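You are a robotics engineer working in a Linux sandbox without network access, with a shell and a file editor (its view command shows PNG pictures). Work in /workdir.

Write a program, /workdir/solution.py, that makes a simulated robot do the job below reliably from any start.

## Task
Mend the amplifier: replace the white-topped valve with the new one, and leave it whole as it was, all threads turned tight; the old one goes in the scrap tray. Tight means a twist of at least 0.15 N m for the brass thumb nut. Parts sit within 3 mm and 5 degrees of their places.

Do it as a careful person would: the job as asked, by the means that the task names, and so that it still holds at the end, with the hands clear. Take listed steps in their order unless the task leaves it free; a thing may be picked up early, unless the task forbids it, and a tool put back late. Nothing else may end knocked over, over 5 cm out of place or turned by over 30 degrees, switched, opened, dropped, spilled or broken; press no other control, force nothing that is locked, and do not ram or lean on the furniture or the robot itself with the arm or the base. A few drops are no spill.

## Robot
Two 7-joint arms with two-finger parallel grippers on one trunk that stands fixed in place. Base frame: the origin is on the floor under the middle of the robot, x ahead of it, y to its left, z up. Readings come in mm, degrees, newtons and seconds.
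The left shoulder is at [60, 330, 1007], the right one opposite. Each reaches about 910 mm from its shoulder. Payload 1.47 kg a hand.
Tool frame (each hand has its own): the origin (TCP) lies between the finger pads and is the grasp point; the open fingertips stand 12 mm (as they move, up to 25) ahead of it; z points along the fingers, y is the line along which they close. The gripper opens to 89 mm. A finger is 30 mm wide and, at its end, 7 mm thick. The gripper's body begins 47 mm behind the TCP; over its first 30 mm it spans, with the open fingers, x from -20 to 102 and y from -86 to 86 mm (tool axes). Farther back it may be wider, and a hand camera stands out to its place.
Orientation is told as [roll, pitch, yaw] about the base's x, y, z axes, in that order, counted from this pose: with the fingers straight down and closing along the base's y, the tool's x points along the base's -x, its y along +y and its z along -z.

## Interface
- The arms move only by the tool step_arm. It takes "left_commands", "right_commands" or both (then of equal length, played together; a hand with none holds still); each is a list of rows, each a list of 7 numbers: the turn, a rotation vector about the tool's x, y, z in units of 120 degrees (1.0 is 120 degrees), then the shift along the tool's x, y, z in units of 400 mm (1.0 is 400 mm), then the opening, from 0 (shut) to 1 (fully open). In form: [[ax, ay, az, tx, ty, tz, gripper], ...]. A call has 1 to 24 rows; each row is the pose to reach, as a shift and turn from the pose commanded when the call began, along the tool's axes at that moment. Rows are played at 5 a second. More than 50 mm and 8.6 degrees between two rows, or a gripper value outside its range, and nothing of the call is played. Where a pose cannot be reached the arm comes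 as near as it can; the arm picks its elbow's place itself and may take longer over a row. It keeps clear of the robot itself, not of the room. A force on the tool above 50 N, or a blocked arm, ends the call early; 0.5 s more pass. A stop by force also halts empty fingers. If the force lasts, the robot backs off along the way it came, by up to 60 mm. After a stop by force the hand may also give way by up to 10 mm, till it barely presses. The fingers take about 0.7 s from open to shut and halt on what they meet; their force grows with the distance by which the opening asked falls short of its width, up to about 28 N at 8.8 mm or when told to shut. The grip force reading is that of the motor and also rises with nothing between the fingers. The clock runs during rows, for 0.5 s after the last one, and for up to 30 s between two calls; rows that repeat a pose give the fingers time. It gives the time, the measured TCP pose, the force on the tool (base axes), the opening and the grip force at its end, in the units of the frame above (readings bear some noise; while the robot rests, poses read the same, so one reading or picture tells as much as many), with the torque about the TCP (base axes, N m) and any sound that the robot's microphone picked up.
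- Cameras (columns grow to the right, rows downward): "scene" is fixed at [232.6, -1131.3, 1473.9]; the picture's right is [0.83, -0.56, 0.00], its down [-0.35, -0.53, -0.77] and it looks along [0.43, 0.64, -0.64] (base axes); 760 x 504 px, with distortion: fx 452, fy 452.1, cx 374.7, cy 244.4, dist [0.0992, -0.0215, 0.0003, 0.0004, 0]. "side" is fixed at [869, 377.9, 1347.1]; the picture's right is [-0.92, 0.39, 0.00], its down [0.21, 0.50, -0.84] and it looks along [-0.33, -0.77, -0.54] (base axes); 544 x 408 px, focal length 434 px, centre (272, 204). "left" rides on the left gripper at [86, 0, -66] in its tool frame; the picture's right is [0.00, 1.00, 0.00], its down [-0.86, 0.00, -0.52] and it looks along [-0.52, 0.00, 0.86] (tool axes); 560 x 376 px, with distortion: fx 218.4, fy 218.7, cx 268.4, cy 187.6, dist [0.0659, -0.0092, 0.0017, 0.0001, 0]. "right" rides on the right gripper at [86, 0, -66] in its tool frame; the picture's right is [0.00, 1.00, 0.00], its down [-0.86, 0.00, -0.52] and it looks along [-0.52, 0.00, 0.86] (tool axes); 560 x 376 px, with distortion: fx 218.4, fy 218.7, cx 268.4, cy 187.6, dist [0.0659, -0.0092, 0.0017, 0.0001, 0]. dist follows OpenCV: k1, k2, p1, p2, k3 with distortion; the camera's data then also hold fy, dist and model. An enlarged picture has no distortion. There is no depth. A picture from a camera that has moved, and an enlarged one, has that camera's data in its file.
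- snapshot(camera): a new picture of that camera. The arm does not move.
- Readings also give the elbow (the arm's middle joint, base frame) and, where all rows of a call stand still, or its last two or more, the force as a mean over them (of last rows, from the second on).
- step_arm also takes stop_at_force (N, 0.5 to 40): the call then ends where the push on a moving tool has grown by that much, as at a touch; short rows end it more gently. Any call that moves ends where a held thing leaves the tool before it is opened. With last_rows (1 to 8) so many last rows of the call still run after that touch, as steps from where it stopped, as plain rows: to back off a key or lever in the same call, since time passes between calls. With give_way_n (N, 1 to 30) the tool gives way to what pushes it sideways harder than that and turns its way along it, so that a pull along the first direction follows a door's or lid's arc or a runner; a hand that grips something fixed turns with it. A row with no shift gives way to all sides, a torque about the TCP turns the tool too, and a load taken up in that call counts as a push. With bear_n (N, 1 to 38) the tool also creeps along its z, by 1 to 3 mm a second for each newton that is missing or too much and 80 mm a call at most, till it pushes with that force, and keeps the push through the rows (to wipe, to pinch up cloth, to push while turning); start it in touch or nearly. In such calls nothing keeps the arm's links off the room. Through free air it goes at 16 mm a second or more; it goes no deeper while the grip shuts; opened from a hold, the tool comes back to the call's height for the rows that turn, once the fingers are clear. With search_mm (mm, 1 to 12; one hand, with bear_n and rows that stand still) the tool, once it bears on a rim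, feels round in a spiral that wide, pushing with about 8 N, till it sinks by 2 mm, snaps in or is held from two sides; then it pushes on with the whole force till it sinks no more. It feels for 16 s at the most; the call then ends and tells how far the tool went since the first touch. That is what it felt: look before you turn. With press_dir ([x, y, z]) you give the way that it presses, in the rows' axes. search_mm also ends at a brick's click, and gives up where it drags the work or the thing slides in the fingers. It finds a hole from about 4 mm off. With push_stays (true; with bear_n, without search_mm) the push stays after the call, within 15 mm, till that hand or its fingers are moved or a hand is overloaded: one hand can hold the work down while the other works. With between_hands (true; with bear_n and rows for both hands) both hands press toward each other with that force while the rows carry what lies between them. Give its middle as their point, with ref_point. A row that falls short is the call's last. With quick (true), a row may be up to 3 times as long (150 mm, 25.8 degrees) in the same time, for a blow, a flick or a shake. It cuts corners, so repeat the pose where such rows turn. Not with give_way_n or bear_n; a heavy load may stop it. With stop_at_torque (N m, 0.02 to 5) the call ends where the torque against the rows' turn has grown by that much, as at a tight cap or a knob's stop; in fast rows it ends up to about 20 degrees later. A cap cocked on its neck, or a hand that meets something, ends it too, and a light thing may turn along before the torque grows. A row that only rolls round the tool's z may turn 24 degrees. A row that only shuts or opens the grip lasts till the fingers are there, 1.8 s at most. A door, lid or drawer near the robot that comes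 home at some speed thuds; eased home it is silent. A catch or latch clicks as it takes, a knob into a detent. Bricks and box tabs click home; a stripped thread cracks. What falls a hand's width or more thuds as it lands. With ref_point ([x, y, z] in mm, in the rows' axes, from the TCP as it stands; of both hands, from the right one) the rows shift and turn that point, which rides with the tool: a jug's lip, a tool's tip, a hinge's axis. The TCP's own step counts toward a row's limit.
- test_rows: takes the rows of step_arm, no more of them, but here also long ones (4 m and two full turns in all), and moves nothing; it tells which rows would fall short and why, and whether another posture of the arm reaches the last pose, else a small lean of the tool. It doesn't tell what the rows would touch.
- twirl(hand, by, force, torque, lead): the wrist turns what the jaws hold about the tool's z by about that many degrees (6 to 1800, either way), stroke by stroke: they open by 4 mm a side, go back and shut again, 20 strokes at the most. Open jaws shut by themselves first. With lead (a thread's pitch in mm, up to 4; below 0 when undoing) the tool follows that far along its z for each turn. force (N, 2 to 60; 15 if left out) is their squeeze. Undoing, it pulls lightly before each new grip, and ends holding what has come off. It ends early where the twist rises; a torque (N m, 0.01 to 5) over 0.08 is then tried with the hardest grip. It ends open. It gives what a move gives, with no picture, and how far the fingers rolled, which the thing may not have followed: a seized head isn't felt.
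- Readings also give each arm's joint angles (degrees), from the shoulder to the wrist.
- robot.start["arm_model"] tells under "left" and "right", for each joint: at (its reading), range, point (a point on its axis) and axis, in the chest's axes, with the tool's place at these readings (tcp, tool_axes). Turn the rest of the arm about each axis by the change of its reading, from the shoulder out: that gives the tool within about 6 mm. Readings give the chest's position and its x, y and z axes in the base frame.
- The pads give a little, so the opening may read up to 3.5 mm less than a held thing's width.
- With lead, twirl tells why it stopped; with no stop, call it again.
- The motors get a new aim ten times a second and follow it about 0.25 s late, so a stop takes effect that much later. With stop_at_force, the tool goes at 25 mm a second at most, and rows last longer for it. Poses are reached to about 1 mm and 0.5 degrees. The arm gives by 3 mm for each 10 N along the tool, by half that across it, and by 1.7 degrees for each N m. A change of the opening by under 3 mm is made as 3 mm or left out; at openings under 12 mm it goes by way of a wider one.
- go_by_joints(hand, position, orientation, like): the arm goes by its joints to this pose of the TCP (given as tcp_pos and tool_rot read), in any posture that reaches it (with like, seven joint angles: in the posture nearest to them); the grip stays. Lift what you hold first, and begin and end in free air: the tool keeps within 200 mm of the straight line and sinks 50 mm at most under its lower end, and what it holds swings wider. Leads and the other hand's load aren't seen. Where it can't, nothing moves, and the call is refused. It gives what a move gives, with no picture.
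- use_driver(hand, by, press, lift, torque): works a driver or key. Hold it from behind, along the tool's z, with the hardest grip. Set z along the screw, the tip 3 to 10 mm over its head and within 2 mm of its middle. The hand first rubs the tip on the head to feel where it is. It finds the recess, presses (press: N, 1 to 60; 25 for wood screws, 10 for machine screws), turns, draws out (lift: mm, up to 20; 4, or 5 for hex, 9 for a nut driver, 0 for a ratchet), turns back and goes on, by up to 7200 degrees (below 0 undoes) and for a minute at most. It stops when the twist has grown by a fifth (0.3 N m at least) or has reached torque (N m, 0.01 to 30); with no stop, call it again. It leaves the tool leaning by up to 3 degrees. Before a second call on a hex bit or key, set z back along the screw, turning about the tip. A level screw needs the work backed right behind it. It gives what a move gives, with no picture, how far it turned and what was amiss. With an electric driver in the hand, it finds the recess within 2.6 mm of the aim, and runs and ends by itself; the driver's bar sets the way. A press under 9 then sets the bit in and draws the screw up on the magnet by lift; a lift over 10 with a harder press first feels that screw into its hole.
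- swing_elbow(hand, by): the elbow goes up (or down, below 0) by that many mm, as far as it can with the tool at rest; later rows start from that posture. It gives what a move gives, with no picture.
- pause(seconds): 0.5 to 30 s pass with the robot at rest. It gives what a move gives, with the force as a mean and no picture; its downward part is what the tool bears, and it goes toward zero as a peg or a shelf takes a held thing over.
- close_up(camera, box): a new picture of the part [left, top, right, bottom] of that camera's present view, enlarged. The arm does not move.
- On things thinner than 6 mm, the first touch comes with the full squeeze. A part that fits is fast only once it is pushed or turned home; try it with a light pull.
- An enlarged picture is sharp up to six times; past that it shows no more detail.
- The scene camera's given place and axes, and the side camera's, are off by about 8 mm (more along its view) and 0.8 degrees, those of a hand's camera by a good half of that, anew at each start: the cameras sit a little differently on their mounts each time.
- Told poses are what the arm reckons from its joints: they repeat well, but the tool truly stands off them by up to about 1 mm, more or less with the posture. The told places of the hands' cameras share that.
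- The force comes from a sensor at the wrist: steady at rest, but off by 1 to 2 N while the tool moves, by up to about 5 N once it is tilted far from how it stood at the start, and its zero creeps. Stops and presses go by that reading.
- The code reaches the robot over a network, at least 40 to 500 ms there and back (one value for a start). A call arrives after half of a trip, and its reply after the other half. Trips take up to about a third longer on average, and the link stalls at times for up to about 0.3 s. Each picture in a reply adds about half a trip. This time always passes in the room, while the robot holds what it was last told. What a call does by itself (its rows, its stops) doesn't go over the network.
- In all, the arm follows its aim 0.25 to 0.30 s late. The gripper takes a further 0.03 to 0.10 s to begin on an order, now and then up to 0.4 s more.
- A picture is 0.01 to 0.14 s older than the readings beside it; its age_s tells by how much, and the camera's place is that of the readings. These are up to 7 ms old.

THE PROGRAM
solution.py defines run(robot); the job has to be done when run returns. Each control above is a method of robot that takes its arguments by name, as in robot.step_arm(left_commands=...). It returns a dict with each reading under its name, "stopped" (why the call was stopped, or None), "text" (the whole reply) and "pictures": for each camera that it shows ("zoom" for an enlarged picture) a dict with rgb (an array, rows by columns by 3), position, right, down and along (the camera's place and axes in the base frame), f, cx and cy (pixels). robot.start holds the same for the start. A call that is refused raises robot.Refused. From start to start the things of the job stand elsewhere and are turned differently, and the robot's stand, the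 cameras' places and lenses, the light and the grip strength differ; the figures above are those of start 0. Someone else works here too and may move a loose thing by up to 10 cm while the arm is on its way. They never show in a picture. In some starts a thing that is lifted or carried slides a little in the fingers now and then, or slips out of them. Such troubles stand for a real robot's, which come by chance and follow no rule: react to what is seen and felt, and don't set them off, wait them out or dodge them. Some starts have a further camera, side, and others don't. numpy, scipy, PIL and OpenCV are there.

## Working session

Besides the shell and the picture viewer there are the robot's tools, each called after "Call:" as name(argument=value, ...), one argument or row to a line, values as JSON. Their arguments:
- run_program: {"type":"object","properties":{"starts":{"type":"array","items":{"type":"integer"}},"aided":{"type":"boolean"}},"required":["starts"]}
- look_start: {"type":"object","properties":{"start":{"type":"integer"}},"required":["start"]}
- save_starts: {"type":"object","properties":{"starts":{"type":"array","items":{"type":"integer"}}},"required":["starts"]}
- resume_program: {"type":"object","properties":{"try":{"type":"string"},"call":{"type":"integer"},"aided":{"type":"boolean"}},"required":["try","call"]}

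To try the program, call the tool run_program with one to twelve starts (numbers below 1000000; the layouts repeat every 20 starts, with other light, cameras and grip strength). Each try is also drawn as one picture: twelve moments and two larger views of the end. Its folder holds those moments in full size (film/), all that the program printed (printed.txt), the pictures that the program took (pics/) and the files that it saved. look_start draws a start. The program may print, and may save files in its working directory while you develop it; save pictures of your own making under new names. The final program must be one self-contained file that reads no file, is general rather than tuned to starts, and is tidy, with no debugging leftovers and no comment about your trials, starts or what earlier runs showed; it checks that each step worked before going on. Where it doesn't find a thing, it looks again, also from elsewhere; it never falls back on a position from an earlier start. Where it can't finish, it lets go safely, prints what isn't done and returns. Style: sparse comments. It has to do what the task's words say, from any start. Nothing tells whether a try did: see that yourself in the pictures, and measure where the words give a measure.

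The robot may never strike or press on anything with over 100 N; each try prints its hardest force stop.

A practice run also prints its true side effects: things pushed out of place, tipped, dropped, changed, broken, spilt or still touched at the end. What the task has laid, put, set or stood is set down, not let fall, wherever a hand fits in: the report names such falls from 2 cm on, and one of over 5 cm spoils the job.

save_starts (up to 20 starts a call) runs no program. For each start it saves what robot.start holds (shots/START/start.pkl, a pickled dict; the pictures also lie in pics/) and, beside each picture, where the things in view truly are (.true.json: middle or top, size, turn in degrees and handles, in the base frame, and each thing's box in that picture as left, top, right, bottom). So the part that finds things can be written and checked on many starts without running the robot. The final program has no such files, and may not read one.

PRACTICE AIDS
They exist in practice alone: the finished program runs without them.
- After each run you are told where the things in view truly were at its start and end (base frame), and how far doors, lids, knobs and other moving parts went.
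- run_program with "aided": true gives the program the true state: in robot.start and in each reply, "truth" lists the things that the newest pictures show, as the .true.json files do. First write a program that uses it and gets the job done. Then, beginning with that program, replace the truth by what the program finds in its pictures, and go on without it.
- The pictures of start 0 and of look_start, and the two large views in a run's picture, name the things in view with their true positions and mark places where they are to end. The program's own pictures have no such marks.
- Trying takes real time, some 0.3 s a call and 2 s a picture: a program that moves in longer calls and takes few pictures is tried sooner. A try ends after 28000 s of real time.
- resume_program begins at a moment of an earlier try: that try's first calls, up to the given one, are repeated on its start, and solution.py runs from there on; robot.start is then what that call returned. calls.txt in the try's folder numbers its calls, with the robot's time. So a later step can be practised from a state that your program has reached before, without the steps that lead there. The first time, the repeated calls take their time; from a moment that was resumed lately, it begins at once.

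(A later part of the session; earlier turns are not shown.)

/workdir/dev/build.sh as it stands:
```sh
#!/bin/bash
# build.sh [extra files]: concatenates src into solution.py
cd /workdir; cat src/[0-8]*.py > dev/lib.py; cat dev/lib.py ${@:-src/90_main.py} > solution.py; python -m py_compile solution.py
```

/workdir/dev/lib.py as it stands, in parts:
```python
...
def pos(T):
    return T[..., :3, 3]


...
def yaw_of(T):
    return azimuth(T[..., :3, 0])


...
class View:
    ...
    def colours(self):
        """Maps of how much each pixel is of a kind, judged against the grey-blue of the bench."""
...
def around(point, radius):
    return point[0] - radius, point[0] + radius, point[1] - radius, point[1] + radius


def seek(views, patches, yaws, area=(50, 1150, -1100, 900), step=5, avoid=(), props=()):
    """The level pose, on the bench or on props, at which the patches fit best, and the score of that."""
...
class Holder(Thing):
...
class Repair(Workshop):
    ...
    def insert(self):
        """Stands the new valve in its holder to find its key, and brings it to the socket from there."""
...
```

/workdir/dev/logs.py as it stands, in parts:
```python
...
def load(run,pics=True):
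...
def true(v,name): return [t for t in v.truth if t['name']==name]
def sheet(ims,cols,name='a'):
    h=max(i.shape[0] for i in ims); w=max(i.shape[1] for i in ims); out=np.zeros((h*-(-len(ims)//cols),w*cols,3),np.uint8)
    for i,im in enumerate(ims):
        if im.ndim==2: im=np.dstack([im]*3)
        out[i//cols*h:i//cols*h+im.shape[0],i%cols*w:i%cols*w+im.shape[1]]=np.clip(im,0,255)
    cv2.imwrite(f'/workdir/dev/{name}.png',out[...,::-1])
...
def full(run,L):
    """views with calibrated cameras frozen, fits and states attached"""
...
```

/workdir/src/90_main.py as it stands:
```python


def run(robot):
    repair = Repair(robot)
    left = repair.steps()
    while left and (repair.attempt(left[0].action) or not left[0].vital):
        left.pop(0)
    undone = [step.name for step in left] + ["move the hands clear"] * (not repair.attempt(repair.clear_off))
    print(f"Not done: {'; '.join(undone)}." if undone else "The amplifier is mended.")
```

```bash
cd /workdir; cat dev/rec.py dev/main.py dev/opt.py dev/restore.py dev/logs.py dev/t_show.py dev/mock2.py dev/m2.sh
```

```text
import pickle, sys, traceback
np.set_printoptions(precision=2, suppress=True, linewidth=170)


class Rec:
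    """dev only: logs calls"""
    def __init__(s, robot):
        s.r, s.start, s.Refused = robot, robot.start, robot.Refused
        s.f = open('log.pkl', 'wb'); s.t = open('trace.txt', 'w'); s.n = 0; s.truth = robot.start.get('truth'); s.tag = ''
        s.dump('start', {}, robot.start)
    def dump(s, name, k, o):
        o = dict(o)
        o['pictures'] = {c: dict(p, rgb=cv2.imencode('.png', p['rgb'])[1]) for c, p in o.get('pictures', {}).items()}
        who = sys._getframe(2); st = []
        while who and len(st) < 8:
            st.append(who.f_code.co_name); who = who.f_back
        pickle.dump((s.n, name, k, o, st, s.tag), s.f); s.f.flush()
        h = k.get('hand') or k.get('camera') or ('left' if 'left_commands' in k else 'right')
        if h + '_tcp_pos' in o:
            g = lambda x: str(o[h + '_' + x]).replace(', ', ' ')
            ex = [l for l in o.get('text', '').split('\n') if l and not l.startswith(('left_', 'right_', 'chest', 'clock', 'truth', 'right joints', 'left joints', 'stops so far'))]
            print(s.n, '%.0f' % o['clock'], name[:5], h[0], '<'.join(x for x in st if x not in ('play', 'line', 'f', 'run', '<module>', 'guarded', 'attempt', '_run_code', '_run_module_as_main', 'detour', 'by_joints'))[:44], g('tcp_pos'), g('tool_rot'), 'F', g('contact_force'), 'T', g('wrist_torque'), 'o', g('opening'),
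                  {a[-6:]: b for a, b in k.items() if a not in ('press_dir', 'left_commands', 'right_commands', 'hand', 'position', 'orientation', 'like', 'camera', 'box')} or '', ' | '.join(ex).replace('the force on the tool changed by as much as was asked', 'force').split('; the commanded')[0][:160] if name not in ('snapshot', 'close_up') else '', file=s.t, flush=True)
    def note(s, *a): print('#', *a, file=s.t, flush=True)
    def __getattr__(s, name):
        def f(**k):
            s.n += 1
            try: o = getattr(s.r, name)(**k)
            except s.Refused as e:
                s.note('REFUSED', name, str(e)[:300]); raise
            if o.get('truth'): s.truth = o['truth']
            s.dump(name, k, o); return o
        return f

NAMES = {'amplifier': 'valve power amplifier', 'scrap tray': 'scrap tray', 'valve holder': 'valve holder', 'bar': 'retaining bar', 'first nut': 'brass thumb nut', 'second nut': 'brass thumb nut', 'old valve': 'white-topped valve', 'new valve': 'valve'}
MID = {'amplifier': 81, 'scrap tray': 15, 'valve holder': 12, 'bar': -6, 'first nut': 6.5, 'second nut': 6.5}


def err(R, t):
    c = [x for x in (R.truth or []) if x['name'] == NAMES.get(t.name)]
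    if not c or t.offset is None: return ''
    p = apply(t.pose, [[0, 0, MID.get(t.name, 0)]])[0]
    x = min(c, key=lambda x: np.linalg.norm(p - x['centre']))
    return 'err %s yaw %.1f/%s tilt %.1f/%s' % (np.round(p - x['centre'], 1), wrap(yaw_of(t.pose) + 90), x['yaw'], slant(t.pose), x['tilt'])


def run(robot):
    import time, copy
    R = Rec(robot)
    def hook(cls, name, after):
        f0 = getattr(cls, name)
        def f(*a, **k):
            t0 = time.process_time(); r = f0(*a, **k); after(r, time.process_time() - t0, *a); return r
        setattr(cls, name, f)
    def onfit(r, dt, t, v, reach):
        o, p = t.offset, t.parent; t0 = t.pose; t.put(r[0], p)
        R.note('fit', t.name, 'reach', reach, 'sup %.2f' % r[1], 'moved', np.round(pos(r[0]) - pos(t0), 1), err(R, t), '%.1fs' % dt); t.offset = o
        R.dump('fit', {}, dict(thing=t.name, prior=t0, pose=r[0], sup=r[1], reach=reach, camera=v.hand.camera if v.hand else None))
    fit0 = Workshop.confirm
    def confirm(w, t, v, reach=7):
        f0 = t.fit
        def f(v, reach):
            t0 = time.process_time(); r = f0(v, reach); onfit(r, time.process_time() - t0, t, v, reach); return r
        t.fit = f
        try: return fit0(w, t, v, reach)
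        finally: del t.fit
    Workshop.confirm = confirm
    hook(Nut, 'fit', lambda r, dt, t, v, reach: reach == 14 and onfit(r, dt, t, v, reach))
    hook(Workshop, 'calibrate', lambda r, dt, w, h: (R.note('cal', h.name, pos(inv(CAMERA) @ h.camera), rotvec(inv(CAMERA) @ h.camera), err(R, w.amp), '%.1fs' % dt), R.dump('cal', {}, dict(hand=h.name, camera=h.camera, amp=w.amp.pose))))
    hook(Workshop, 'route', lambda r, dt, w, t, *a: R.note('route', t.name, '%.1f' % r.cost, r.hand and (r.hand.name, 'lean %.0f' % slant(r.grip @ DOWN), np.round(pos(r.grip)), 'goal', np.round(pos(r.goal)), 'tilt %.0f' % slant(r.goal)), '%.1fs' % dt))
    hook(Workshop, 'carry', lambda r, dt, w, h, *a: R.note('held', h.held.name, err(R, h.held)))
    hook(Workshop, 'let_go', lambda r, dt, w, h, *a: R.note('let go', *[(t.name, err(R, t)) for t in w.things if t.offset is not None and gap(t.pose, a[0]) < 1]))
    hook(Repair, 'wrench', lambda r, dt, w, n: R.note('wrench', r.hand.name, 'lean %.0f' % slant(r.grip @ DOWN), r.low, r.high, '%.1fs' % dt))
    hook(Valve, 'stripe', lambda r, dt, t, v: R.note('stripe', r, r is not None and wrap(yaw_of(t.pose) + r + 90), err(R, t)))
    Setback.__init__ = lambda e, m: R.note('SETBACK', m)
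    hook(Workshop, 'perched', lambda r, dt, w, t, g, *a: R.note('perched', t.name, len(g), r, err(R, t), '%.1fs' % dt))
    repair = Repair(R)
    if 'RESUME' in globals(): RESUME(repair, R)
    steps = (repair.steps() + [Step('clear', repair.clear_off)])[globals().get('FIRST', 0):globals().get('LAST', 99)]
    def save():
        st = dict(things={t.name: {k: (v.name if k == 'parent' and v is not None else v) for k, v in t.__dict__.items() if k != 'perch'} for t in repair.things},
                  hands={h.name: dict(camera=h.camera, calibrated=h.calibrated, offsets=h.offsets, jaws=h.jaws) for h in repair.hands})
        R.dump('state', {}, st)
    for number, (name, step, vital) in enumerate(steps):
        R.note('=====', name); R.tag = name; save()
        def guarded():
            try: step()
            finally: pass
        try:
            if not repair.attempt(guarded, globals().get('TRIES', 7)):
                print('Not done:', name)
                if vital: return
        except Exception:
            R.note(traceback.format_exc()); print('CRASH', name, traceback.format_exc()[-300:]); return
    print('done, calls', R.n)
TRIES=5
"""rebuild a Repair from a run's last state dump before call n (no robot)"""
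import sys; sys.path.insert(0,'/workdir/dev')
from logs import *; import lib as L; from lib import *
np.set_printoptions(precision=1, suppress=True, linewidth=170)
def restore(run,n=99999,tag=None):
    R=load(run); 
    class Robot:
        class Refused(Exception): pass
        start=R[0][3]
    w=Repair(Robot); names={t.name:t for t in w.things}|{h.name:h for h in w.hands}
    for m,name,k,o,st,tg in R:
        if m>n: break
        if name=='state':
            for t,d in o['things'].items():
                names[t].__dict__.update(d); names[t].parent=names.get(d['parent'])
            for h,d in o['hands'].items(): names[h].__dict__.update(d)
            if tg==tag: break
        if 'left_tcp_pos' in o:
            for h in w.hands: h.read(o); h.aim=h.pose
        if name=='snapshot':
            c=k['camera']; w.views.append(View(o['pictures'][c],names.get(c)))
    return w
import pickle,glob,cv2,numpy as np
def load(run,pics=True):
    d=sorted(glob.glob(f'/workdir/runs/{run}'))[0]; out=[]
    with open(d+'/log.pkl','rb') as f:
        while True:
            try: r=pickle.load(f)
            except Exception: break
            if pics:
                for p in r[3]['pictures'].values(): p['rgb']=cv2.imdecode(p['rgb'],1)
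            out.append(r)
    return out
class Fake:
    def __init__(s,L): s.camera=L.CAMERA; s.pose=None; s.opening=88.8; s.offsets=[]; s.calibrated=False; s.load=L.NOTHING
def views(run,L):
    """list of (n,view,cam,kind,stack,tag,truth)"""
    H={h:Fake(L) for h in('left','right')}; out=[]; truth=None
    for n,name,k,o,st,tag in load(run):
        for h in H:
            if h+'_tcp_pos' in o:
                T=L.shift(o[h+'_tcp_pos']); T[:3,:3]=L.Rotation.from_euler('xyz',o[h+'_tool_rot'],degrees=True).as_matrix()@L.DOWN[:3,:3]; H[h].pose=T; H[h].opening=o[h+'_opening']; H[h].name=h
        truth=o.get('truth') or truth
        for c,p in o['pictures'].items():
            cam=k.get('camera',c); v=L.View(p,H.get(cam)); v.n,v.cam,v.kind,v.stack,v.tag,v.truth=n,cam,c,st,tag,truth
            out.append(v)
    return out
def true(v,name): return [t for t in v.truth if t['name']==name]
def sheet(ims,cols,name='a'):
    h=max(i.shape[0] for i in ims); w=max(i.shape[1] for i in ims); out=np.zeros((h*-(-len(ims)//cols),w*cols,3),np.uint8)
    for i,im in enumerate(ims):
        if im.ndim==2: im=np.dstack([im]*3)
        out[i//cols*h:i//cols*h+im.shape[0],i%cols*w:i%cols*w+im.shape[1]]=np.clip(im,0,255)
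    cv2.imwrite(f'/workdir/dev/{name}.png',out[...,::-1])
def draw(v,L,outline,T,k=2,crop=None):
    t=L.Trace(v,outline,T); t.match(T,.8); im=cv2.resize(v.rgb,None,fx=k,fy=k,interpolation=cv2.INTER_CUBIC); uv=(t.pixels(T)+.5)*k-.5
    for p,w,m in zip(uv,t.weight,t.misses(T)): cv2.circle(im,tuple(np.round(p*8).astype(int)),9,(0,255,0) if w>.3 and abs(m)<.6 else (255,0,255),-1,cv2.LINE_AA,3)
    if crop:
        c=np.clip((uv.min(0)+uv.max(0))/2,np.array(crop)/2,np.array(im.shape[1::-1])-np.array(crop)/2).astype(int); im=im[max(c[1]-crop[1]//2,0):c[1]+crop[1]//2,max(c[0]-crop[0]//2,0):c[0]+crop[0]//2]
    return im

def start_views(s,L):
    import json
    d=pickle.load(open(f'/workdir/shots/{s}/start.pkl','rb')); out=[]; T={}
    for f in glob.glob(f'/workdir/shots/{s}/pics/*.true.json'):
        for t in json.load(open(f))['things']: T[(t['name'],tuple(t.get('centre',t.get('top'))))]=t
    for c,p in d['pictures'].items():
        h=None
        if c in('left','right'):
            h=Fake(L); h.pose=L.shift(d[c+'_tcp_pos']); h.pose[:3,:3]=L.Rotation.from_euler('xyz',d[c+'_tool_rot'],degrees=True).as_matrix()@L.DOWN[:3,:3]
        v=L.View(p,h); v.cam=c; v.truth=list(T.values()); out.append(v)
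    return out

def full(run,L):
    """views with calibrated cameras frozen, fits and states attached"""
    H={h:Fake(L) for h in('left','right')}; out=[]; truth=None; amp=None; fits=[]
    for n,name,k,o,st,tag in load(run):
        if name=='cal': H[o['hand']].camera=o['camera']; H[o['hand']].calibrated=True; amp=o['amp']
        if name=='fit' and out: out[-1].fits.append(o)
        if name=='state': state=o
        for h in H:
            if h+'_tcp_pos' in o:
                T=L.shift(o[h+'_tcp_pos']); T[:3,:3]=L.Rotation.from_euler('xyz',o[h+'_tool_rot'],degrees=True).as_matrix()@L.DOWN[:3,:3]; H[h].pose=T; H[h].opening=o[h+'_opening']; H[h].name=h
        truth=o.get('truth') or truth
        for c,p in o['pictures'].items():
            cam=k.get('camera',c); v=L.View(p,H.get(cam)); v.n,v.cam,v.kind,v.stack,v.tag,v.truth,v.amp,v.fits=n,cam,c,st,tag,truth,amp,[]
            v.tcp=H[cam].pose if cam in H else None
            out.append(v)
    return out
import sys; sys.path.insert(0,'dev')
from logs import *; import lib as L; from lib import *
# usage: t_show.py cols run:n ...
K={'amplifier':Amplifier,'scrap tray':Tray,'valve holder':Holder,'bar':Bar,'first nut':Nut,'second nut':Nut,'socket':Socket}
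ims=[]; cache={}
for a in sys.argv[2:]:
    run,n=a.split(':'); V=cache.setdefault(run,None) or full(run,L); cache[run]=V
    v=[v for v in V if v.n>=int(n)][0]; v0=v.rgb
    for f in v.fits[-3:]:
        v.rgb=v0; im=draw(v,L,K.get(f['thing'],Valve)('a').outline,f['pose'],1)
        m=(im!=v0).any(-1); out=v0.copy() if f is v.fits[-3:][0] else out; out[m]=im[m]
    ims.append(cv2.putText((out if v.fits else v0).copy(),'%s:%d'%(run[4:],v.n),(5,20),0,.6,(255,255,0),2))
sheet(ims,int(sys.argv[1]))
"""planning under disturbances: mock2.py MODE seed0 seed1;  MODE in plain, shift, move, drop"""
import sys,io,contextlib; sys.path.insert(0,'/workdir/dev')
from mock import *
BARE=pickle.load(open('/workdir/dev/bare.pkl','rb'))
GX,GY=np.meshgrid(np.arange(-200,1200,10.),np.arange(-1200,1200,10.),indexing='ij')
def ghost(t,T):
    g=copy.copy(t); g.put(T); g.propped=False; return g
def foot(t,T):
    if len(t.balls) and not isinstance(t,Amplifier): return placed(T,t.balls)*[1,1,0,1]
    p=np.vstack([apply(flat(x,y,0,a),lattice(np.linspace(-hx,hx,5),np.linspace(-hy,hy,7),[0])) for x,y,a,hx,hy,r,_ in ghost(t,T).prisms()])
    return np.c_[p,np.full(len(p),3.)]
def play(mode,seed):
    n=seed%20; rng=np.random.default_rng(seed); R,w=setup(n); notes=[]
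    inland=10*cv2.distanceTransform(np.uint8(BARE[n]),cv2.DIST_L2,5)
    def truth(t): return R.true[t] if t in R.true else t.pose if t.offset is not None else None
    def others(t): return [p for o in w.things if o is not t and not o.in_hand and truth(o) is not None and (o in R.true or o.parent is None) for p in ghost(o,truth(o)).prisms()]
    def free(t,T,m):
        b=foot(t,T); return clearance(b,others(t))>m and (sample(inland,(b[:,1::-1]+[1200,200])/10)-b[:,3]).min()>0
    def nudge(t,r,a,m=12):
        T0=truth(t)
        for _ in range(200):
            T=shift(ring(rng.uniform(r/2.5,r),0,rng.uniform(0,360)))@shift(pos(T0))@about(Z,rng.uniform(-a,a))@shift(-pos(T0))@T0
            if free(t,T,m): R.true[t]=T; return True
    nudge(w.amp,4,1.5,0)
    if mode=='shift':
        nudge(w.amp,25,8)
        for t in (w.tray,w.holder,w.new): nudge(t,80,40)
    first=dict(R.true); bare=BARE[n].copy()
    for t,T in first.items(): bare&=np.min([beside(GX,GY,p) for p in ghost(t,T).prisms()],0)>(14 if t is w.amp else 5)
    L.overhead=lambda views,kind,x,*a,**k: bare.astype(np.float32) if kind=='bench' and x.shape==bare.shape else real_over([v for v in views if v.rgb.any()],kind,x,*a,**k)
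    def seek(views,patches,yaws,area=None,*a,**k):
        for t,T in R.true.items():
            if t.patches is patches and not (isinstance(t,Nut) and t.sure):
                x,y,z=pos(T) if not isinstance(t,Nut) else apply(T,[[0,0,6.5]])[0]
                if area and not(area[0]<x<area[1] and area[2]<y<area[3]): break
                return flat(x,y,BENCH,azimuth(T[:3,2]) if isinstance(t,Valve) else yaw_of(T)),.9
        return real_seek(views,patches,yaws,*a,**k) if area is None else (np.eye(4),0)
    L.seek=seek
    def fit(t,v,reach):
        if t in R.true and t.parent is None:
            near=gap(R.true[t],t.pose)<reach+(16 if reach>10 else 3) or isinstance(t,Nut) and reach>10 and np.linalg.norm(pos(R.true[t]-t.pose)[:2])<25
            T=R.true[t]@about(Z,circle(1) if isinstance(t,(Nut,Valve)) and reach<10 else [0])
            return (T[swing(T,t.pose).argmin()],.9) if near else (t.pose,.1)
        return t.pose,.9
    Thing.fit=Nut.fit=Valve.fit=fit; w.perched=lambda *a:False
    take0,carry0=w.take,w.carry; left=[2]
    def take(t,route):
        if mode=='move' and t.parent is None and left[0] and rng.random()<.4 and nudge(t,100,20): left[0]-=1; notes.append('MOVED '+t.name)
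        take0(t,route)
    def carry(h,goal,*a):
        t=h.held
        if mode=='drop' and left[0] and rng.random()<.25:
            for _ in range(300):
                p=pos(t.pose)+rng.random()*(pos(goal)-pos(t.pose))+rng.normal(0,30,3); k=rng.integers(3)
                if isinstance(t,Nut): T=flat(*p[:2],BENCH,rng.uniform(0,360))@[np.eye(4),up(11.5)@about(Y,90),up(13)@DOWN][k]
                else: T=flat(*p[:2],BENCH,rng.uniform(0,360) if isinstance(t,Valve) else yaw_of(t.pose)+rng.normal(0,20))@t.resting
                if free(t,T,2):
                    left[0]-=1; R.true[t]=T; h.opening=R.o[h.name+'_opening']=0.; h.jaws=0
                    notes.append('DROP %s %s tilt %.0f gap %.0f'%(t.name,np.round(pos(T)[:2]),slant(T),clearance(foot(t,T),others(t)))); raise Setback('dropped')
        carry0(h,goal,*a)
    w.take,w.carry=take,carry
    t0=time.time(); out=io.StringIO(); res='ok'
    try:
        with contextlib.redirect_stdout(out):
            for name,step,vital in w.steps()+[Step('clear',w.clear_off)]:
                if not w.attempt(step,5) and vital: res='FAILED '+name; break
    except Exception: res='CRASH '+name+traceback.format_exc()[-700:]
    sb=collections.Counter(l[9:] for l in out.getvalue().splitlines() if 'dropped' not in l and 'no longer' not in l)
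    print(mode,seed,'L%d'%n,res,R.n,'%.0fs'%(time.time()-t0),*R.log,notes or '',dict(sb) or '',flush=True); Workshop.lift=LIFT
    return R,w
LIFT=Workshop.lift
if __name__=='__main__':
    for s in range(int(sys.argv[2]),int(sys.argv[3])): play(sys.argv[1],s)
#!/bin/bash
# m2.sh mode a b
cd /workdir; export OMP_NUM_THREADS=1 OPENBLAS_NUM_THREADS=1; m=$((($2+$3)/2))
python -W ignore dev/mock2.py $1 $2 $m > /tmp/m_$1_1.txt 2>&1 & python -W ignore dev/mock2.py $1 $m $3 > /tmp/m_$1_2.txt 2>&1; wait
cat /tmp/m_$1_1.txt /tmp/m_$1_2.txt | sed 's/unreach@cal<use<observer//g' > /tmp/m_$1.txt
```

```bash
cd /workdir; head -62 runs/023_start56/trace.txt | sed -E 's/ T \[[^]]*\]//' | cut -c1-200; ls runs/023_start56 runs/023_start56/film | head -40
```

```text
0 0 start r  [462.6 -13.8 1094.5] [0.0 0.0 0.0] F [0.0 0.0 0.0] o 88.8  
# ===== find the amplifier
1 9 go_by r travel<park<use<observer<survey [315.5 -466.2 1157.0] [-0.2 0.2 151.8] F [-0.3 0.2 0.1] o 88.8  
2 10 step_ l set_jaws<calibrate<use<observer<survey [340.9 312.7 1117.2] [0.0 0.0 -0.1] F [0.1 0.0 -0.1] o 88.8  
3 13 go_by l travel<<genexpr><face<calibrate<use [625.0 192.2 981.1] [-4.9 1.4 57.1] F [0.0 0.1 -0.9] o 88.8  
5 16 go_by l travel<<genexpr><face<calibrate<use [663.4 181.6 981.5] [-4.9 1.5 137.2] F [-0.2 0.0 -0.2] o 88.8  
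7 20 go_by l travel<<genexpr><face<calibrate<use [674.0 230.9 980.8] [4.9 1.6 -160.0] F [-0.2 0.2 -0.4] o 88.8  
9 23 go_by l travel<<genexpr><face<calibrate<use [633.7 237.1 982.1] [5.1 1.5 -79.9] F [-0.5 -0.1 0.4] o 88.8  
# cal left [1.02 0.69 3.82] [-0.01  0.32  0.13] err [-0.5  0.3  0. ] yaw -106.1/-106.0 tilt 0.0/0 11.9s
# ===== stand the new valve in its holder
11 36 go_by l travel<park<use<observer<lookouts<search [315.1 466.2 1156.6] [0.2 0.0 -151.8] F [0.1 0.1 0.0] o 88.8  
12 38 step_ r set_jaws<calibrate<use<observer<lookouts<sea [315.5 -466.2 1157.0] [-0.2 0.2 152.0] F [0.0 0.0 0.3] o 88.8  
13 41 go_by r travel<<genexpr><face<calibrate<use [626.5 155.4 975.6] [-22.8 9.9 143.7] F [0.2 -0.1 0.4] o 88.8  
15 45 go_by r travel<<genexpr><face<calibrate<use [635.5 175.0 981.9] [-8.4 24.3 -151.9] F [0.4 0.1 0.1] o 88.8  
17 48 step_ r glide<arch<travel<<genexpr><face<calibrate [617.8 194.8 981.7] [8.7 24.3 -123.7] F [0.3 0.0 0.4] o 88.8  
19 50 step_ r glide<arch<travel<<genexpr><face<calibrate [606.5 176.8 976.0] [20.4 22.6 -78.3] F [0.3 0.3 0.1] o 88.8  
# cal right [-0.21  1.06 -7.18] [ 0.03 -0.05  0.01] err [-0.5  0.3  0. ] yaw -106.1/-106.0 tilt 0.0/0 10.2s
21 61 step_ r glide<travel<<genexpr><face<lookouts [607.1 176.5 1011.9] [20.4 22.6 -78.3] F [0.5 0.2 0.3] o 88.8  
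22 65 go_by r travel<<genexpr><face<lookouts<search<find [531.2 -228.2 913.3] [-5.7 50.8 177.4] F [0.3 0.2 0.5] o 88.8  
24 70 go_by r travel<<genexpr><face<glances<recognise<sear [618.2 -270.1 808.9] [0.3 31.0 -99.9] F [0.3 0.2 0.2] o 88.8  
# fit valve holder reach 3 sup 0.41 moved [0. 0. 0.] err [-0.3 -0.5  0. ] yaw 143.9/-103.0 tilt 0.0/0 0.2s
26 73 step_ r glide<arch<travel<<genexpr><face<glances [613.7 -240.5 818.6] [3.4 11.4 -118.9] F [0.0 0.2 0.1] o 88.8  
# fit valve holder reach 3 sup 0.47 moved [-0.  0.  0.] err [-0.3 -0.5  0. ] yaw 153.2/-103.0 tilt 0.0/0 0.1s
28 76 step_ r glide<arch<travel<<genexpr><face<glances [646.3 -250.0 809.2] [0.1 31.2 -98.7] F [0.4 0.4 0.2] o 88.8  
# fit valve holder reach 3 sup 0.15 moved [ 0.  -0.3  0. ] err [ 10.3 -10.3   0. ] yaw 109.4/-103.0 tilt 0.0/0 0.1s
30 78 step_ r glide<arch<travel<<genexpr><face<glances [640.7 -220.5 818.4] [3.7 11.4 -117.5] F [0.2 -0.2 0.3] o 88.8  
# fit valve holder reach 3 sup 0.46 moved [0. 0. 0.] err [-0.6 -0.6  0. ] yaw 99.7/-103.0 tilt 0.0/0 0.2s
32 81 step_ r glide<arch<travel<<genexpr><face<lookouts [639.9 -133.9 957.9] [5.0 1.7 -107.2] F [0.3 0.2 0.1] o 88.8  
34 84 step_ r glide<arch<travel<<genexpr><face<glances [617.4 -240.2 809.6] [0.2 31.3 -97.3] F [0.4 0.3 0.4] o 88.8  
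# fit valve holder reach 3 sup 0.12 moved [ 0.7 -3.2  0. ] err [-14.9  -3.9   0. ] yaw 140.8/-103.0 tilt 0.0/0 0.1s
36 87 step_ r glide<arch<travel<<genexpr><face<glances [611.5 -211.3 818.4] [3.2 11.5 -115.8] F [0.3 0.1 0.2] o 88.8  
# fit valve holder reach 3 sup 0.56 moved [0. 0. 0.] err [-0.2 -0.7  0. ] yaw 162.5/-103.0 tilt 0.0/0 0.2s
38 90 step_ r glide<arch<travel<<genexpr><face<glances [610.0 -300.0 809.2] [0.2 31.2 -103.1] F [0.5 0.3 0.4] o 88.8  
# fit valve holder reach 3 sup 0.13 moved [ 0. -0.  0.] err [-14.3 -24.4   0. ] yaw 105.0/-103.0 tilt 0.0/0 0.1s
40 93 step_ r glide<arch<travel<<genexpr><face<glances [607.1 -269.8 818.9] [3.2 11.6 -121.7] F [0.4 0.1 0.2] o 88.8  
# fit valve holder reach 3 sup 0.11 moved [1.2 1.8 0. ] err [-9.1 -7.   0. ] yaw 97.2/-103.0 tilt 0.0/0 0.1s
42 98 go_by r travel<<genexpr><face<lookouts<search<find [676.5 -296.0 975.0] [-5.0 1.8 129.9] F [0.0 -0.1 0.2] o 88.8  
44 102 go_by r travel<<genexpr><face<glances<recognise<sear [748.0 -379.5 809.4] [-0.2 31.2 -132.0] F [0.5 0.2 0.4] o 88.8  
# fit valve holder reach 3 sup 0.32 moved [ 0. -0.  0.]  0.1s
46 104 step_ r glide<arch<travel<<genexpr><face<glances [755.0 -369.5 815.4] [2.0 21.2 -130.8] F [0.4 0.1 0.3] o 88.8  
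# fit valve holder reach 3 sup 0.37 moved [-0.   0.1  0. ] err [ 144.8 -151.3    0. ] yaw 90.0/-103.0 tilt 0.0/0 0.1s
48 107 step_ r glide<arch<travel<<genexpr><face<glances [647.0 -278.9 808.4] [0.0 31.2 -101.6] F [0.5 0.4 0.3] o 88.8  
# fit valve holder reach 3 sup 0.14 moved [-0.1  0.1  0. ] err [  7.1 -14.6   0. ] yaw 123.1/-103.0 tilt 0.0/0 0.1s
50 110 step_ r glide<arch<travel<<genexpr><face<glances [639.0 -261.6 814.5] [2.0 21.3 -120.3] F [0.5 0.1 0.5] o 88.8  
# fit valve holder reach 3 sup 0.45 moved [0. 0. 0.] err [-0.5 -0.6  0. ] yaw 111.5/-103.0 tilt 0.0/0 0.2s
52 113 step_ r glide<arch<travel<<genexpr><face<lookouts [653.1 -218.4 1061.2] [-1.7 21.2 -159.6] F [0.5 0.2 0.6] o 88.8  
54 118 go_by r travel<<genexpr><face<glances<recognise<sear [750.4 -615.9 809.3] [-0.3 31.2 -170.9] F [0.1 0.5 0.3] o 88.8  
# fit valve holder reach 3 sup 0.27 moved [2.6 0.  0. ]  0.2s
56 120 step_ r glide<arch<travel<<genexpr><face<glances [760.3 -608.4 813.9] [5.5 22.2 -168.7] F [0.2 0.0 0.4] o 88.8  
# fit valve holder reach 3 sup 0.31 moved [-0.9 -0.2  0. ]  0.2s
58 126 go_by r travel<<genexpr><face<glances<recognise<sear [909.7 -351.1 791.6] [-5.1 50.8 164.9] F [0.5 -0.2 0.8] o 88.8  
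# fit valve holder reach 3 sup 0.34 moved [0. 0. 0.]  0.1s
60 129 step_ r glide<arch<travel<<genexpr><face<glances [907.7 -344.8 819.9] [20.9 42.5 -159.0] F [0.6 -0.3 0.6] o 88.8  
# fit valve holder reach 3 sup 0.33 moved [-0. -0.  0.]  0.1s
63 132 step_ r glide<travel<<genexpr><face<glances [907.3 -345.0 854.7] [20.8 42.5 -159.1] F [0.7 0.0 0.4] o 88.8  
64 136 go_by r travel<<genexpr><face<glances<recognise<sear [641.5 -209.8 809.1] [0.1 31.3 -94.8] F [0.6 0.4 0.2] o 88.8  
# fit valve holder reach 3 sup 0.18 moved [-1.1 -2.   0. ] err [ 6.6 31.7  0. ] yaw 168.6/-103.0 tilt 0.0/0 0.2s
66 139 step_ r glide<arch<travel<<genexpr><face<glances [635.2 -180.5 818.8] [3.5 11.4 -113.5] F [0.3 0.2 0.0] o 88.8  
# fit valve holder reach 3 sup 0.30 moved [-0.1 -0.1  0. ] err [ 4.3 20.4  0. ] yaw 167.4/-103.0 tilt 0.0/0 0.2s
68 145 go_by r travel<<genexpr><face<glances<recognise<sear [886.7 -596.1 814.6] [5.3 50.6 176.3] F [0.4 -0.3 0.1] o 88.8  
# fit valve holder reach 3 sup 0.22 moved [0.6 1.8 0. ]  0.2s
70 147 step_ r glide<arch<travel<<genexpr><face<glances [891.5 -586.2 816.4] [14.4 47.9 -178.2] F [0.3 0.0 0.5] o 88.8  
runs/023_start56:
calls.txt
film
film.png
log.pkl
pics
printed.txt
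solution.py
trace.txt

runs/023_start56/film:
00_0s.png
01_36s.png
02_76s.png
03_102s.png
04_129s.png
05_156s.png
06_213s.png
07_269s.png
08_334s.png
09_422s.png
10_551s.png
11_663s.png
```

```bash
cd /workdir; python dev/t_show.py 3 023_start56:23 023_start56:25 023_start56:27 023_start56:33 023_start56:37 023_start56:51 2>&1 | tail -3; sed -n 62,130p runs/023_start56/trace.txt | sed -E 's/ T \[[^]]*\]//' | cut -c1-200 | grep -v "regrip\|twist" | tail -42
```

```text
# fit valve holder reach 3 sup 0.97 moved [-0.  0.  0.] err [-0.8  0.1  0. ] yaw 167.0/-103.0 tilt 0.0/0 0.1s
88 180 step_ r glide<travel<<genexpr><face<lookouts [610.3 -187.8 844.2] [0.1 31.0 120.9] F [0.3 -0.2 0.5] o 88.8  
89 183 go_by r travel<<genexpr><face<lookouts<search<find [532.2 -232.1 913.8] [-5.8 50.6 176.9] F [0.5 0.0 0.6] o 88.8  
91 187 go_by r travel<<genexpr><face<glances<recognise<sear [532.2 -217.7 824.6] [0.0 31.2 -92.2] F [0.4 0.3 0.2] o 88.8  
# fit new valve reach 3 sup 0.87 moved [ 0. -0.  0.] err [-0.6 -0.2  0.1] yaw 150.0/-23.0 tilt 91.3/91 0.2s
93 192 go_by r travel<park<use<observer<lookouts<search [315.6 -466.2 1157.1] [0.1 0.0 152.0] F [0.0 0.1 0.2] o 88.8  
94 196 go_by l travel<<genexpr><face<lookouts<search<find [550.8 452.2 914.0] [-5.3 50.7 179.9] F [-2.1 0.1 -1.1] o 88.8  
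96 200 go_by l travel<<genexpr><face<glances<recognise<sear [625.4 493.1 859.1] [0.0 31.2 143.3] F [-0.8 0.6 -2.5] o 88.8  
# fit scrap tray reach 3 sup 0.98 moved [0. 0. 0.] err [-1.4 -0.8  0. ] yaw -156.9/-67.0 tilt 0.0/0 0.1s
# route new valve 3.5 ('right', 'lean 65', array([-17.,  -0.,  12.]), 'goal', array([ 637., -219.,  800.]), 'tilt 0') 0.2s
98 204 go_by l travel<park<use<take<pick<fetch [315.1 466.5 1157.2] [0.3 0.1 -152.1] F [0.0 -0.2 0.0] o 88.8  
99 207 go_by r travel<take<pick<fetch<into_holder<gather [520.3 -214.4 811.6] [-0.1 -26.1 66.7] F [0.3 0.0 0.3] o 88.8  
100 209 step_ r set_jaws<take<pick<fetch<into_holder<gather [520.5 -214.5 811.8] [-0.2 -26.1 66.7] F [0.3 0.1 0.5] o 42.8  
# fit new valve reach 7 sup 0.96 moved [-0.4  0.1 -0. ] err [-1.1 -0.2  0.1] yaw 150.0/-23.0 tilt 91.3/91 0.2s
102 210 step_ r glide<take<pick<fetch<into_holder<gather [520.7 -212.4 807.9] [-0.2 -26.1 66.8] F [0.3 0.1 0.3] o 42.8  
103 213 step_ r glide<take<pick<fetch<into_holder<gather [527.8 -196.1 771.0] [-0.2 -26.1 66.8] F [0.3 0.1 0.3] o 42.8 {'_force': 6} 
104 214 step_ r set_jaws<take<pick<fetch<into_holder<gather [527.7 -196.2 770.9] [-0.1 -26.1 66.7] F [0.3 0.0 0.2] o 28.8  
105 217 step_ r lift<pick<fetch<into_holder<gather [527.6 -196.2 816.1] [-0.1 -26.1 66.8] F [0.2 0.2 -0.2] o 28.8 {'_force': 22} 
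106 219 step_ r glide<travel<overlook<aim_at<into_holder [527.8 -196.4 886.5] [-0.2 -26.1 66.7] F [0.1 0.1 -0.2] o 28.8  
# REFUSED go_by_joints it found no way there; nothing moved
108 222 go_by r travel<overlook<aim_at<into_holder<gather [578.2 -208.4 827.3] [-33.2 13.6 117.1] F [0.4 -0.3 -0.1] o 28.8  
109 224 go_by r travel<overlook<aim_at<into_holder<gather [551.8 -150.7 856.4] [0.2 64.9 -173.0] F [0.8 0.0 0.1] o 28.8  
# fit valve holder reach 7 sup 0.90 moved [-1.  -0.7  0. ] err [-1.8 -0.6  0. ] yaw 167.1/-103.0 tilt 0.0/0 0.2s
111 227 step_ r glide<arch<travel<carry<aim_at [619.7 -222.3 857.0] [0.2 64.9 -172.6] F [0.6 -0.1 0.4] o 28.8  
# held new valve err [-0.5 -0.3  0.1] yaw 97.3/69.0 tilt 0.3/0
112 228 step_ r glide<touch<seat<into_holder<gather [620.8 -221.2 835.1] [0.3 65.0 -172.6] F [0.6 0.0 0.5] o 28.8  
113 229 step_ r touch<seat<into_holder<gather [620.8 -221.3 835.3] [0.3 65.0 -172.6] F [0.5 -0.1 0.3] o 28.8  
114 232 step_ r glide<touch<seat<into_holder<gather [621.2 -221.2 811.9] [0.2 65.4 -172.7] F [0.7 0.0 0.9] o 28.8 {'_force': 4} stopped in row 9 (right hand): force
115 233 step_ r set_jaws<let_go<into_holder<gather [621.2 -221.2 811.9] [0.2 65.4 -172.7] F [0.7 -0.1 0.8] o 43.6  
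116 235 step_ r glide<let_go<into_holder<gather [580.7 -226.4 830.6] [0.2 65.3 -172.7] F [0.5 -0.3 1.0] o 43.6  
# let go ('new valve', 'err [-0.8 -0.6 -0.2] yaw 97.1/69.0 tilt 0.0/0')
# route bar 9.9 ('left', 'lean 0', array([-0., -0., 14.]), 'goal', array([660., -40., 752.]), 'tilt 0') 1.3s
# ===== take off the first nut
# wrench left lean 0 28.0 324.0 0.4s
117 240 step_ r glide<travel<park<use<take [580.7 -297.1 830.1] [0.1 65.4 -172.7] F [0.7 0.1 0.9] o 43.6  
118 244 go_by r travel<park<use<take<grasp<unscrew [315.7 -466.0 1157.2] [0.2 0.2 151.9] F [0.0 -0.1 0.2] o 43.6  
119 248 go_by l travel<take<grasp<unscrew [586.9 135.5 961.2] [-0.1 0.1 11.8] F [0.0 0.2 0.2] o 88.8  
120 250 step_ l set_jaws<take<grasp<unscrew [586.7 135.6 961.7] [-0.2 0.1 11.8] F [0.2 0.1 0.1] o 34.0  
# fit first nut reach 7 sup 0.94 moved [0.6 1.  0. ] err [ 0.9  0.7 -0.5] yaw -78.1/-106.0 tilt 0.0/0 0.1s
122 251 step_ l glide<take<grasp<unscrew [586.8 136.9 956.4] [-0.2 0.1 11.9] F [0.0 -0.1 0.2] o 34.0  
123 254 step_ l glide<take<grasp<unscrew [586.8 136.7 916.4] [-0.2 0.1 11.8] F [0.2 -0.1 0.0] o 34.0 {'_force': 6} 
124 256 step_ l set_jaws<take<grasp<unscrew [587.0 136.3 916.7] [-0.3 0.1 11.8] F [1.1 -2.3 -0.1] o 23.6  
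```

View /workdir/dev/a.png

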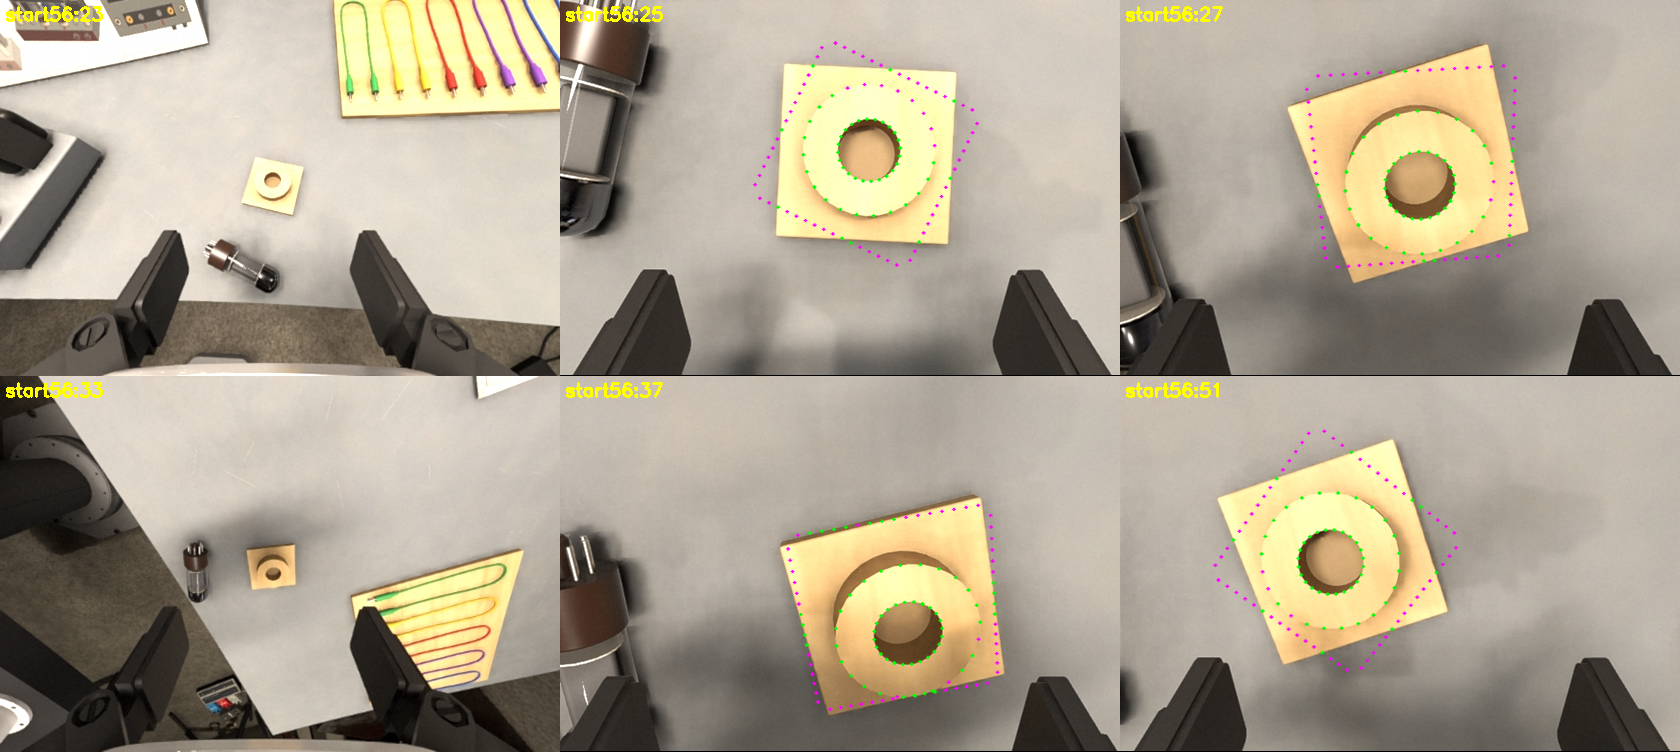

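```bash
cd /workdir; dev/build.sh dev/rec.py dev/main.py dev/opt.py; cat > /tmp/t.py <<'E'
import sys; sys.path.insert(0,'/workdir/dev')
from logs import *; import lib as L; from lib import *
V=full('023_start56',L)
ims=[]
for n in (23,33,43):
    v=[v for v in V if v.n==n][0]
    ims+= [v.rgb, v.colours['wood']*255, v.colours['bench']*255]
    h=true(v,'valve holder'); c=h[0]['centre'] if h else [637,-219]
    for step in (3,):
        T,s=seek([v],Holder.patches,Holder.turns,around(c,220),step); print(n,pos(T)[:2]-c[:2],yaw_of(T),s)
sheet(ims,3)
E
python /tmp/t.py
```

```text
23 [-16. -13.] 40.0 0.71038055
33 [-4. -1.] 80.0 0.7963519
43 [-1. -7.] 70.0 0.99009925
```

View /workdir/dev/a.png

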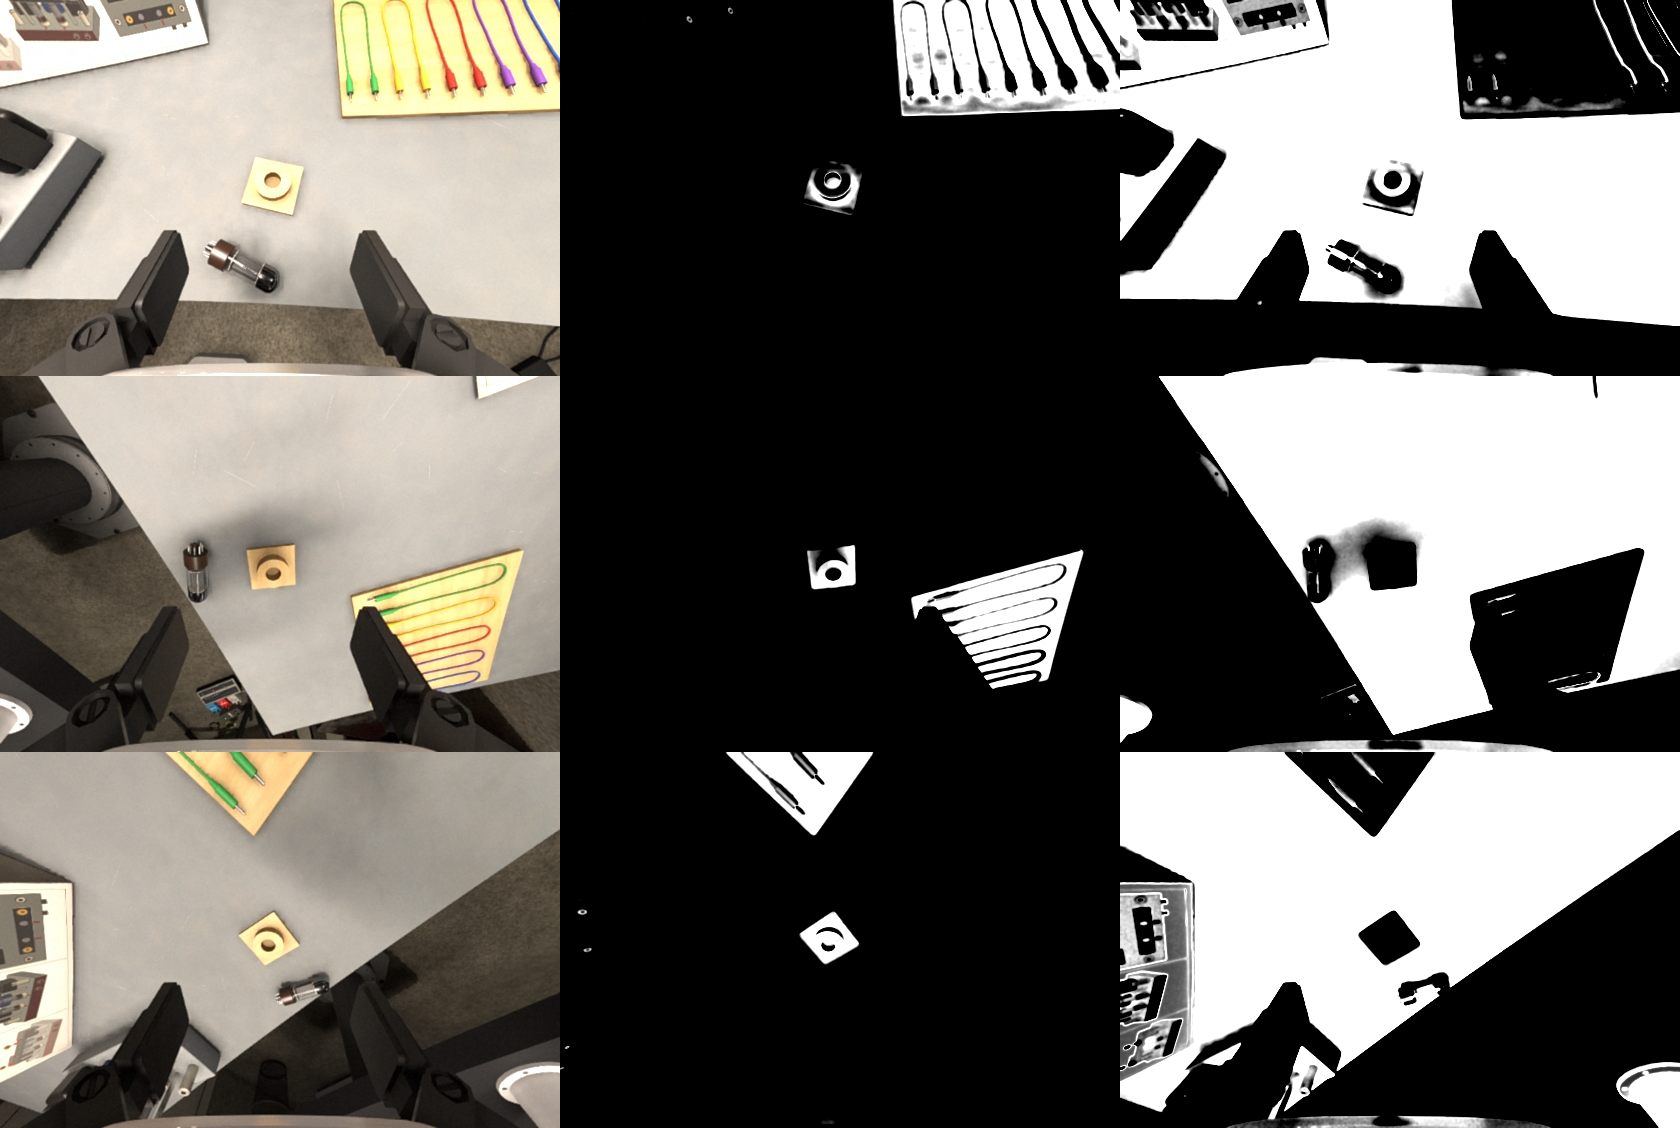

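```bash
cd /workdir; awk '/===== take off the bar/,/===== put the old/' runs/023_start56/trace.txt | sed -E 's/ T \[[^]]*\]//' | cut -c1-220; grep -n "^288 " runs/023_start56/trace.txt | cut -c1-300; python - <<'E'
import sys; sys.path.insert(0,'/workdir/dev')
from logs import *
for r in load('023_start56',False):
    if r[0]==288 and r[1]=='step_arm': print(r[2]); print(r[3]['text'][:900])
E
```

```text
# ===== take off the bar
# route bar 9.5 ('left', 'lean 10', array([-0.,  3., 16.]), 'goal', array([700., -40., 752.]), 'tilt 0') 0.6s
214 467 go_by l travel<take<pick<store<take_off_bar [606.2 204.4 1020.6] [-0.2 9.9 -106.2] F [-0.1 -0.6 0.9] o 34.4  
215 468 step_ l glide<travel<take<pick<store<take_off_bar [605.5 204.5 950.0] [-0.1 10.0 -106.3] F [-0.3 -0.8 1.3] o 34.4  
216 470 step_ l set_jaws<take<pick<store<take_off_bar [605.8 204.6 950.3] [-0.1 10.0 -106.3] F [-0.2 -0.4 1.2] o 58.3  
# fit bar reach 7 sup 0.81 moved [ 0.5 -0.5  0. ] err [ 0.6 -1.1  0. ] yaw -106.1/-106.0 tilt 0.0/0 0.4s
218 472 step_ l glide<take<pick<store<take_off_bar [606.6 204.0 946.1] [0.0 10.0 -106.3] F [0.0 -0.6 1.2] o 58.3  
219 474 step_ l glide<take<pick<store<take_off_bar [608.4 211.6 905.0] [-0.1 10.0 -106.3] F [-0.1 -0.5 1.5] o 58.3 {'_force': 6} 
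220 476 step_ l set_jaws<take<pick<store<take_off_bar [608.4 211.5 905.1] [-0.1 10.0 -106.3] F [0.0 -0.4 1.6] o 38.9  
221 479 step_ l lift<pick<store<take_off_bar [608.6 211.6 950.3] [-0.1 10.0 -106.3] F [-0.2 -0.2 0.5] o 38.9 {'_force': 22} 
222 480 step_ l glide<travel<carry<lay [608.8 211.4 986.0] [0.0 10.0 -106.3] F [-0.1 -0.2 0.5] o 38.9  
223 483 go_by l travel<carry<lay<store<take_off_bar [697.8 -39.4 881.6] [-0.3 9.8 165.0] F [-0.4 -0.1 -1.3] o 38.9  
224 484 step_ l glide<travel<carry<lay<store [697.8 -39.3 812.4] [-0.2 9.9 165.1] F [-0.4 -0.4 -0.9] o 38.9  
# held bar err [-0.7  0.1  0.3] yaw 165.3/165.0 tilt 0.1/0
225 487 step_ l glide<lay<store<take_off_bar [697.5 -39.3 782.6] [-0.3 9.8 165.1] F [-0.3 0.0 -0.9] o 38.9 {'_force': 8} 
226 489 step_ l lay<store<take_off_bar [697.7 -39.8 767.1] [-0.3 9.9 165.1] F [-0.6 0.0 -0.4] o 38.9 {'_force': 3} stopped in row 7 (left hand): force
227 490 step_ l set_jaws<let_go<lay<store<take_off_bar [697.8 -39.7 767.1] [-0.3 9.9 165.1] F [-0.4 0.0 -0.2] o 58.3  
228 492 step_ l glide<let_go<lay<store<take_off_bar [690.0 -37.1 811.5] [-0.3 9.9 165.1] F [-0.2 -0.2 -0.6] o 58.3  
# let go ('bar', 'err [-1.  0.  0.] yaw 165.0/165.0 tilt 0.0/0')
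# fit bar reach 20 sup 0.78 moved [ 0.9 -0.5  0. ] err [-0.1 -0.5  0. ] yaw 165.3/165.0 tilt 0.0/0 0.3s
# ===== put the old valve in the scrap tray
312:288 608 step_ l glide<take<pick<fetch<refit_bar [697.3 -40.2 775.2] [0.0 9.9 165.0] F [-0.9 -0.5 1.2] T [0.08 0.0 0.0] o 58.3 {'_force': 6} stopped in row 2 (left hand): force
{'left_commands': [[1.89595682122053e-18, -8.24716703372186e-18, 1.3556543955581418e-17, 2.842170943040401e-16, -1.4210854715202004e-16, 0.10000000000000028, 0.6531531531531531], [1.89595682122053e-18, -8.24716703372186e-18, 1.3556543955581418e-17, 2.842170943040401e-16, -1.4210854715202004e-16, 0.10000000000000028, 0.6531531531531531]], 'stop_at_force': 6}
clock: 607.9
left_tcp_pos: [697.3, -40.2, 775.2]
left_tool_rot: [0.0, 9.9, 165.0]
left_contact_force: [-0.9, -0.5, 1.2]
left_wrist_torque: [0.08, 0.0, 0.0]
left_opening: 58.3
left_grip_force: 0.2
left_joint angles: [31.1, 61.7, -0.5, 56.6, -2.9, 52.2, 17.5]
left_elbow: [302.0, 183.9, 1100.0]
right_tcp_pos: [315.3, -466.2, 1157.4]
right_tool_rot: [0.1, 0.0, 152.0]
right_contact_force: [0.2, -0.1, 0.4]
right_wrist_torque: [0.02, 0.02, 0.01]
right_opening: 43.6
right_grip_force: 0.1
right_joint angles: [-27.7, -33.0, -0.2, 115.3, -0.2, 97.7, 0.1]
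right_elbow: [-41.9, -275.8, 1281.1]
left joints allow a turn about the tool's z of: [210.0, -170.0]
chest position: [-0.1, -0.1, 1006.9]
chest axes: [[1.0, 0.0, 0.0001], [0.0, 1.0, 0.0], [-0.0001, 0.0, 1.0]]
stopped in row 2 (left hand): the force on the tool changed by as much as was asked; the commanded pose now lies on the row's line, as far al
```

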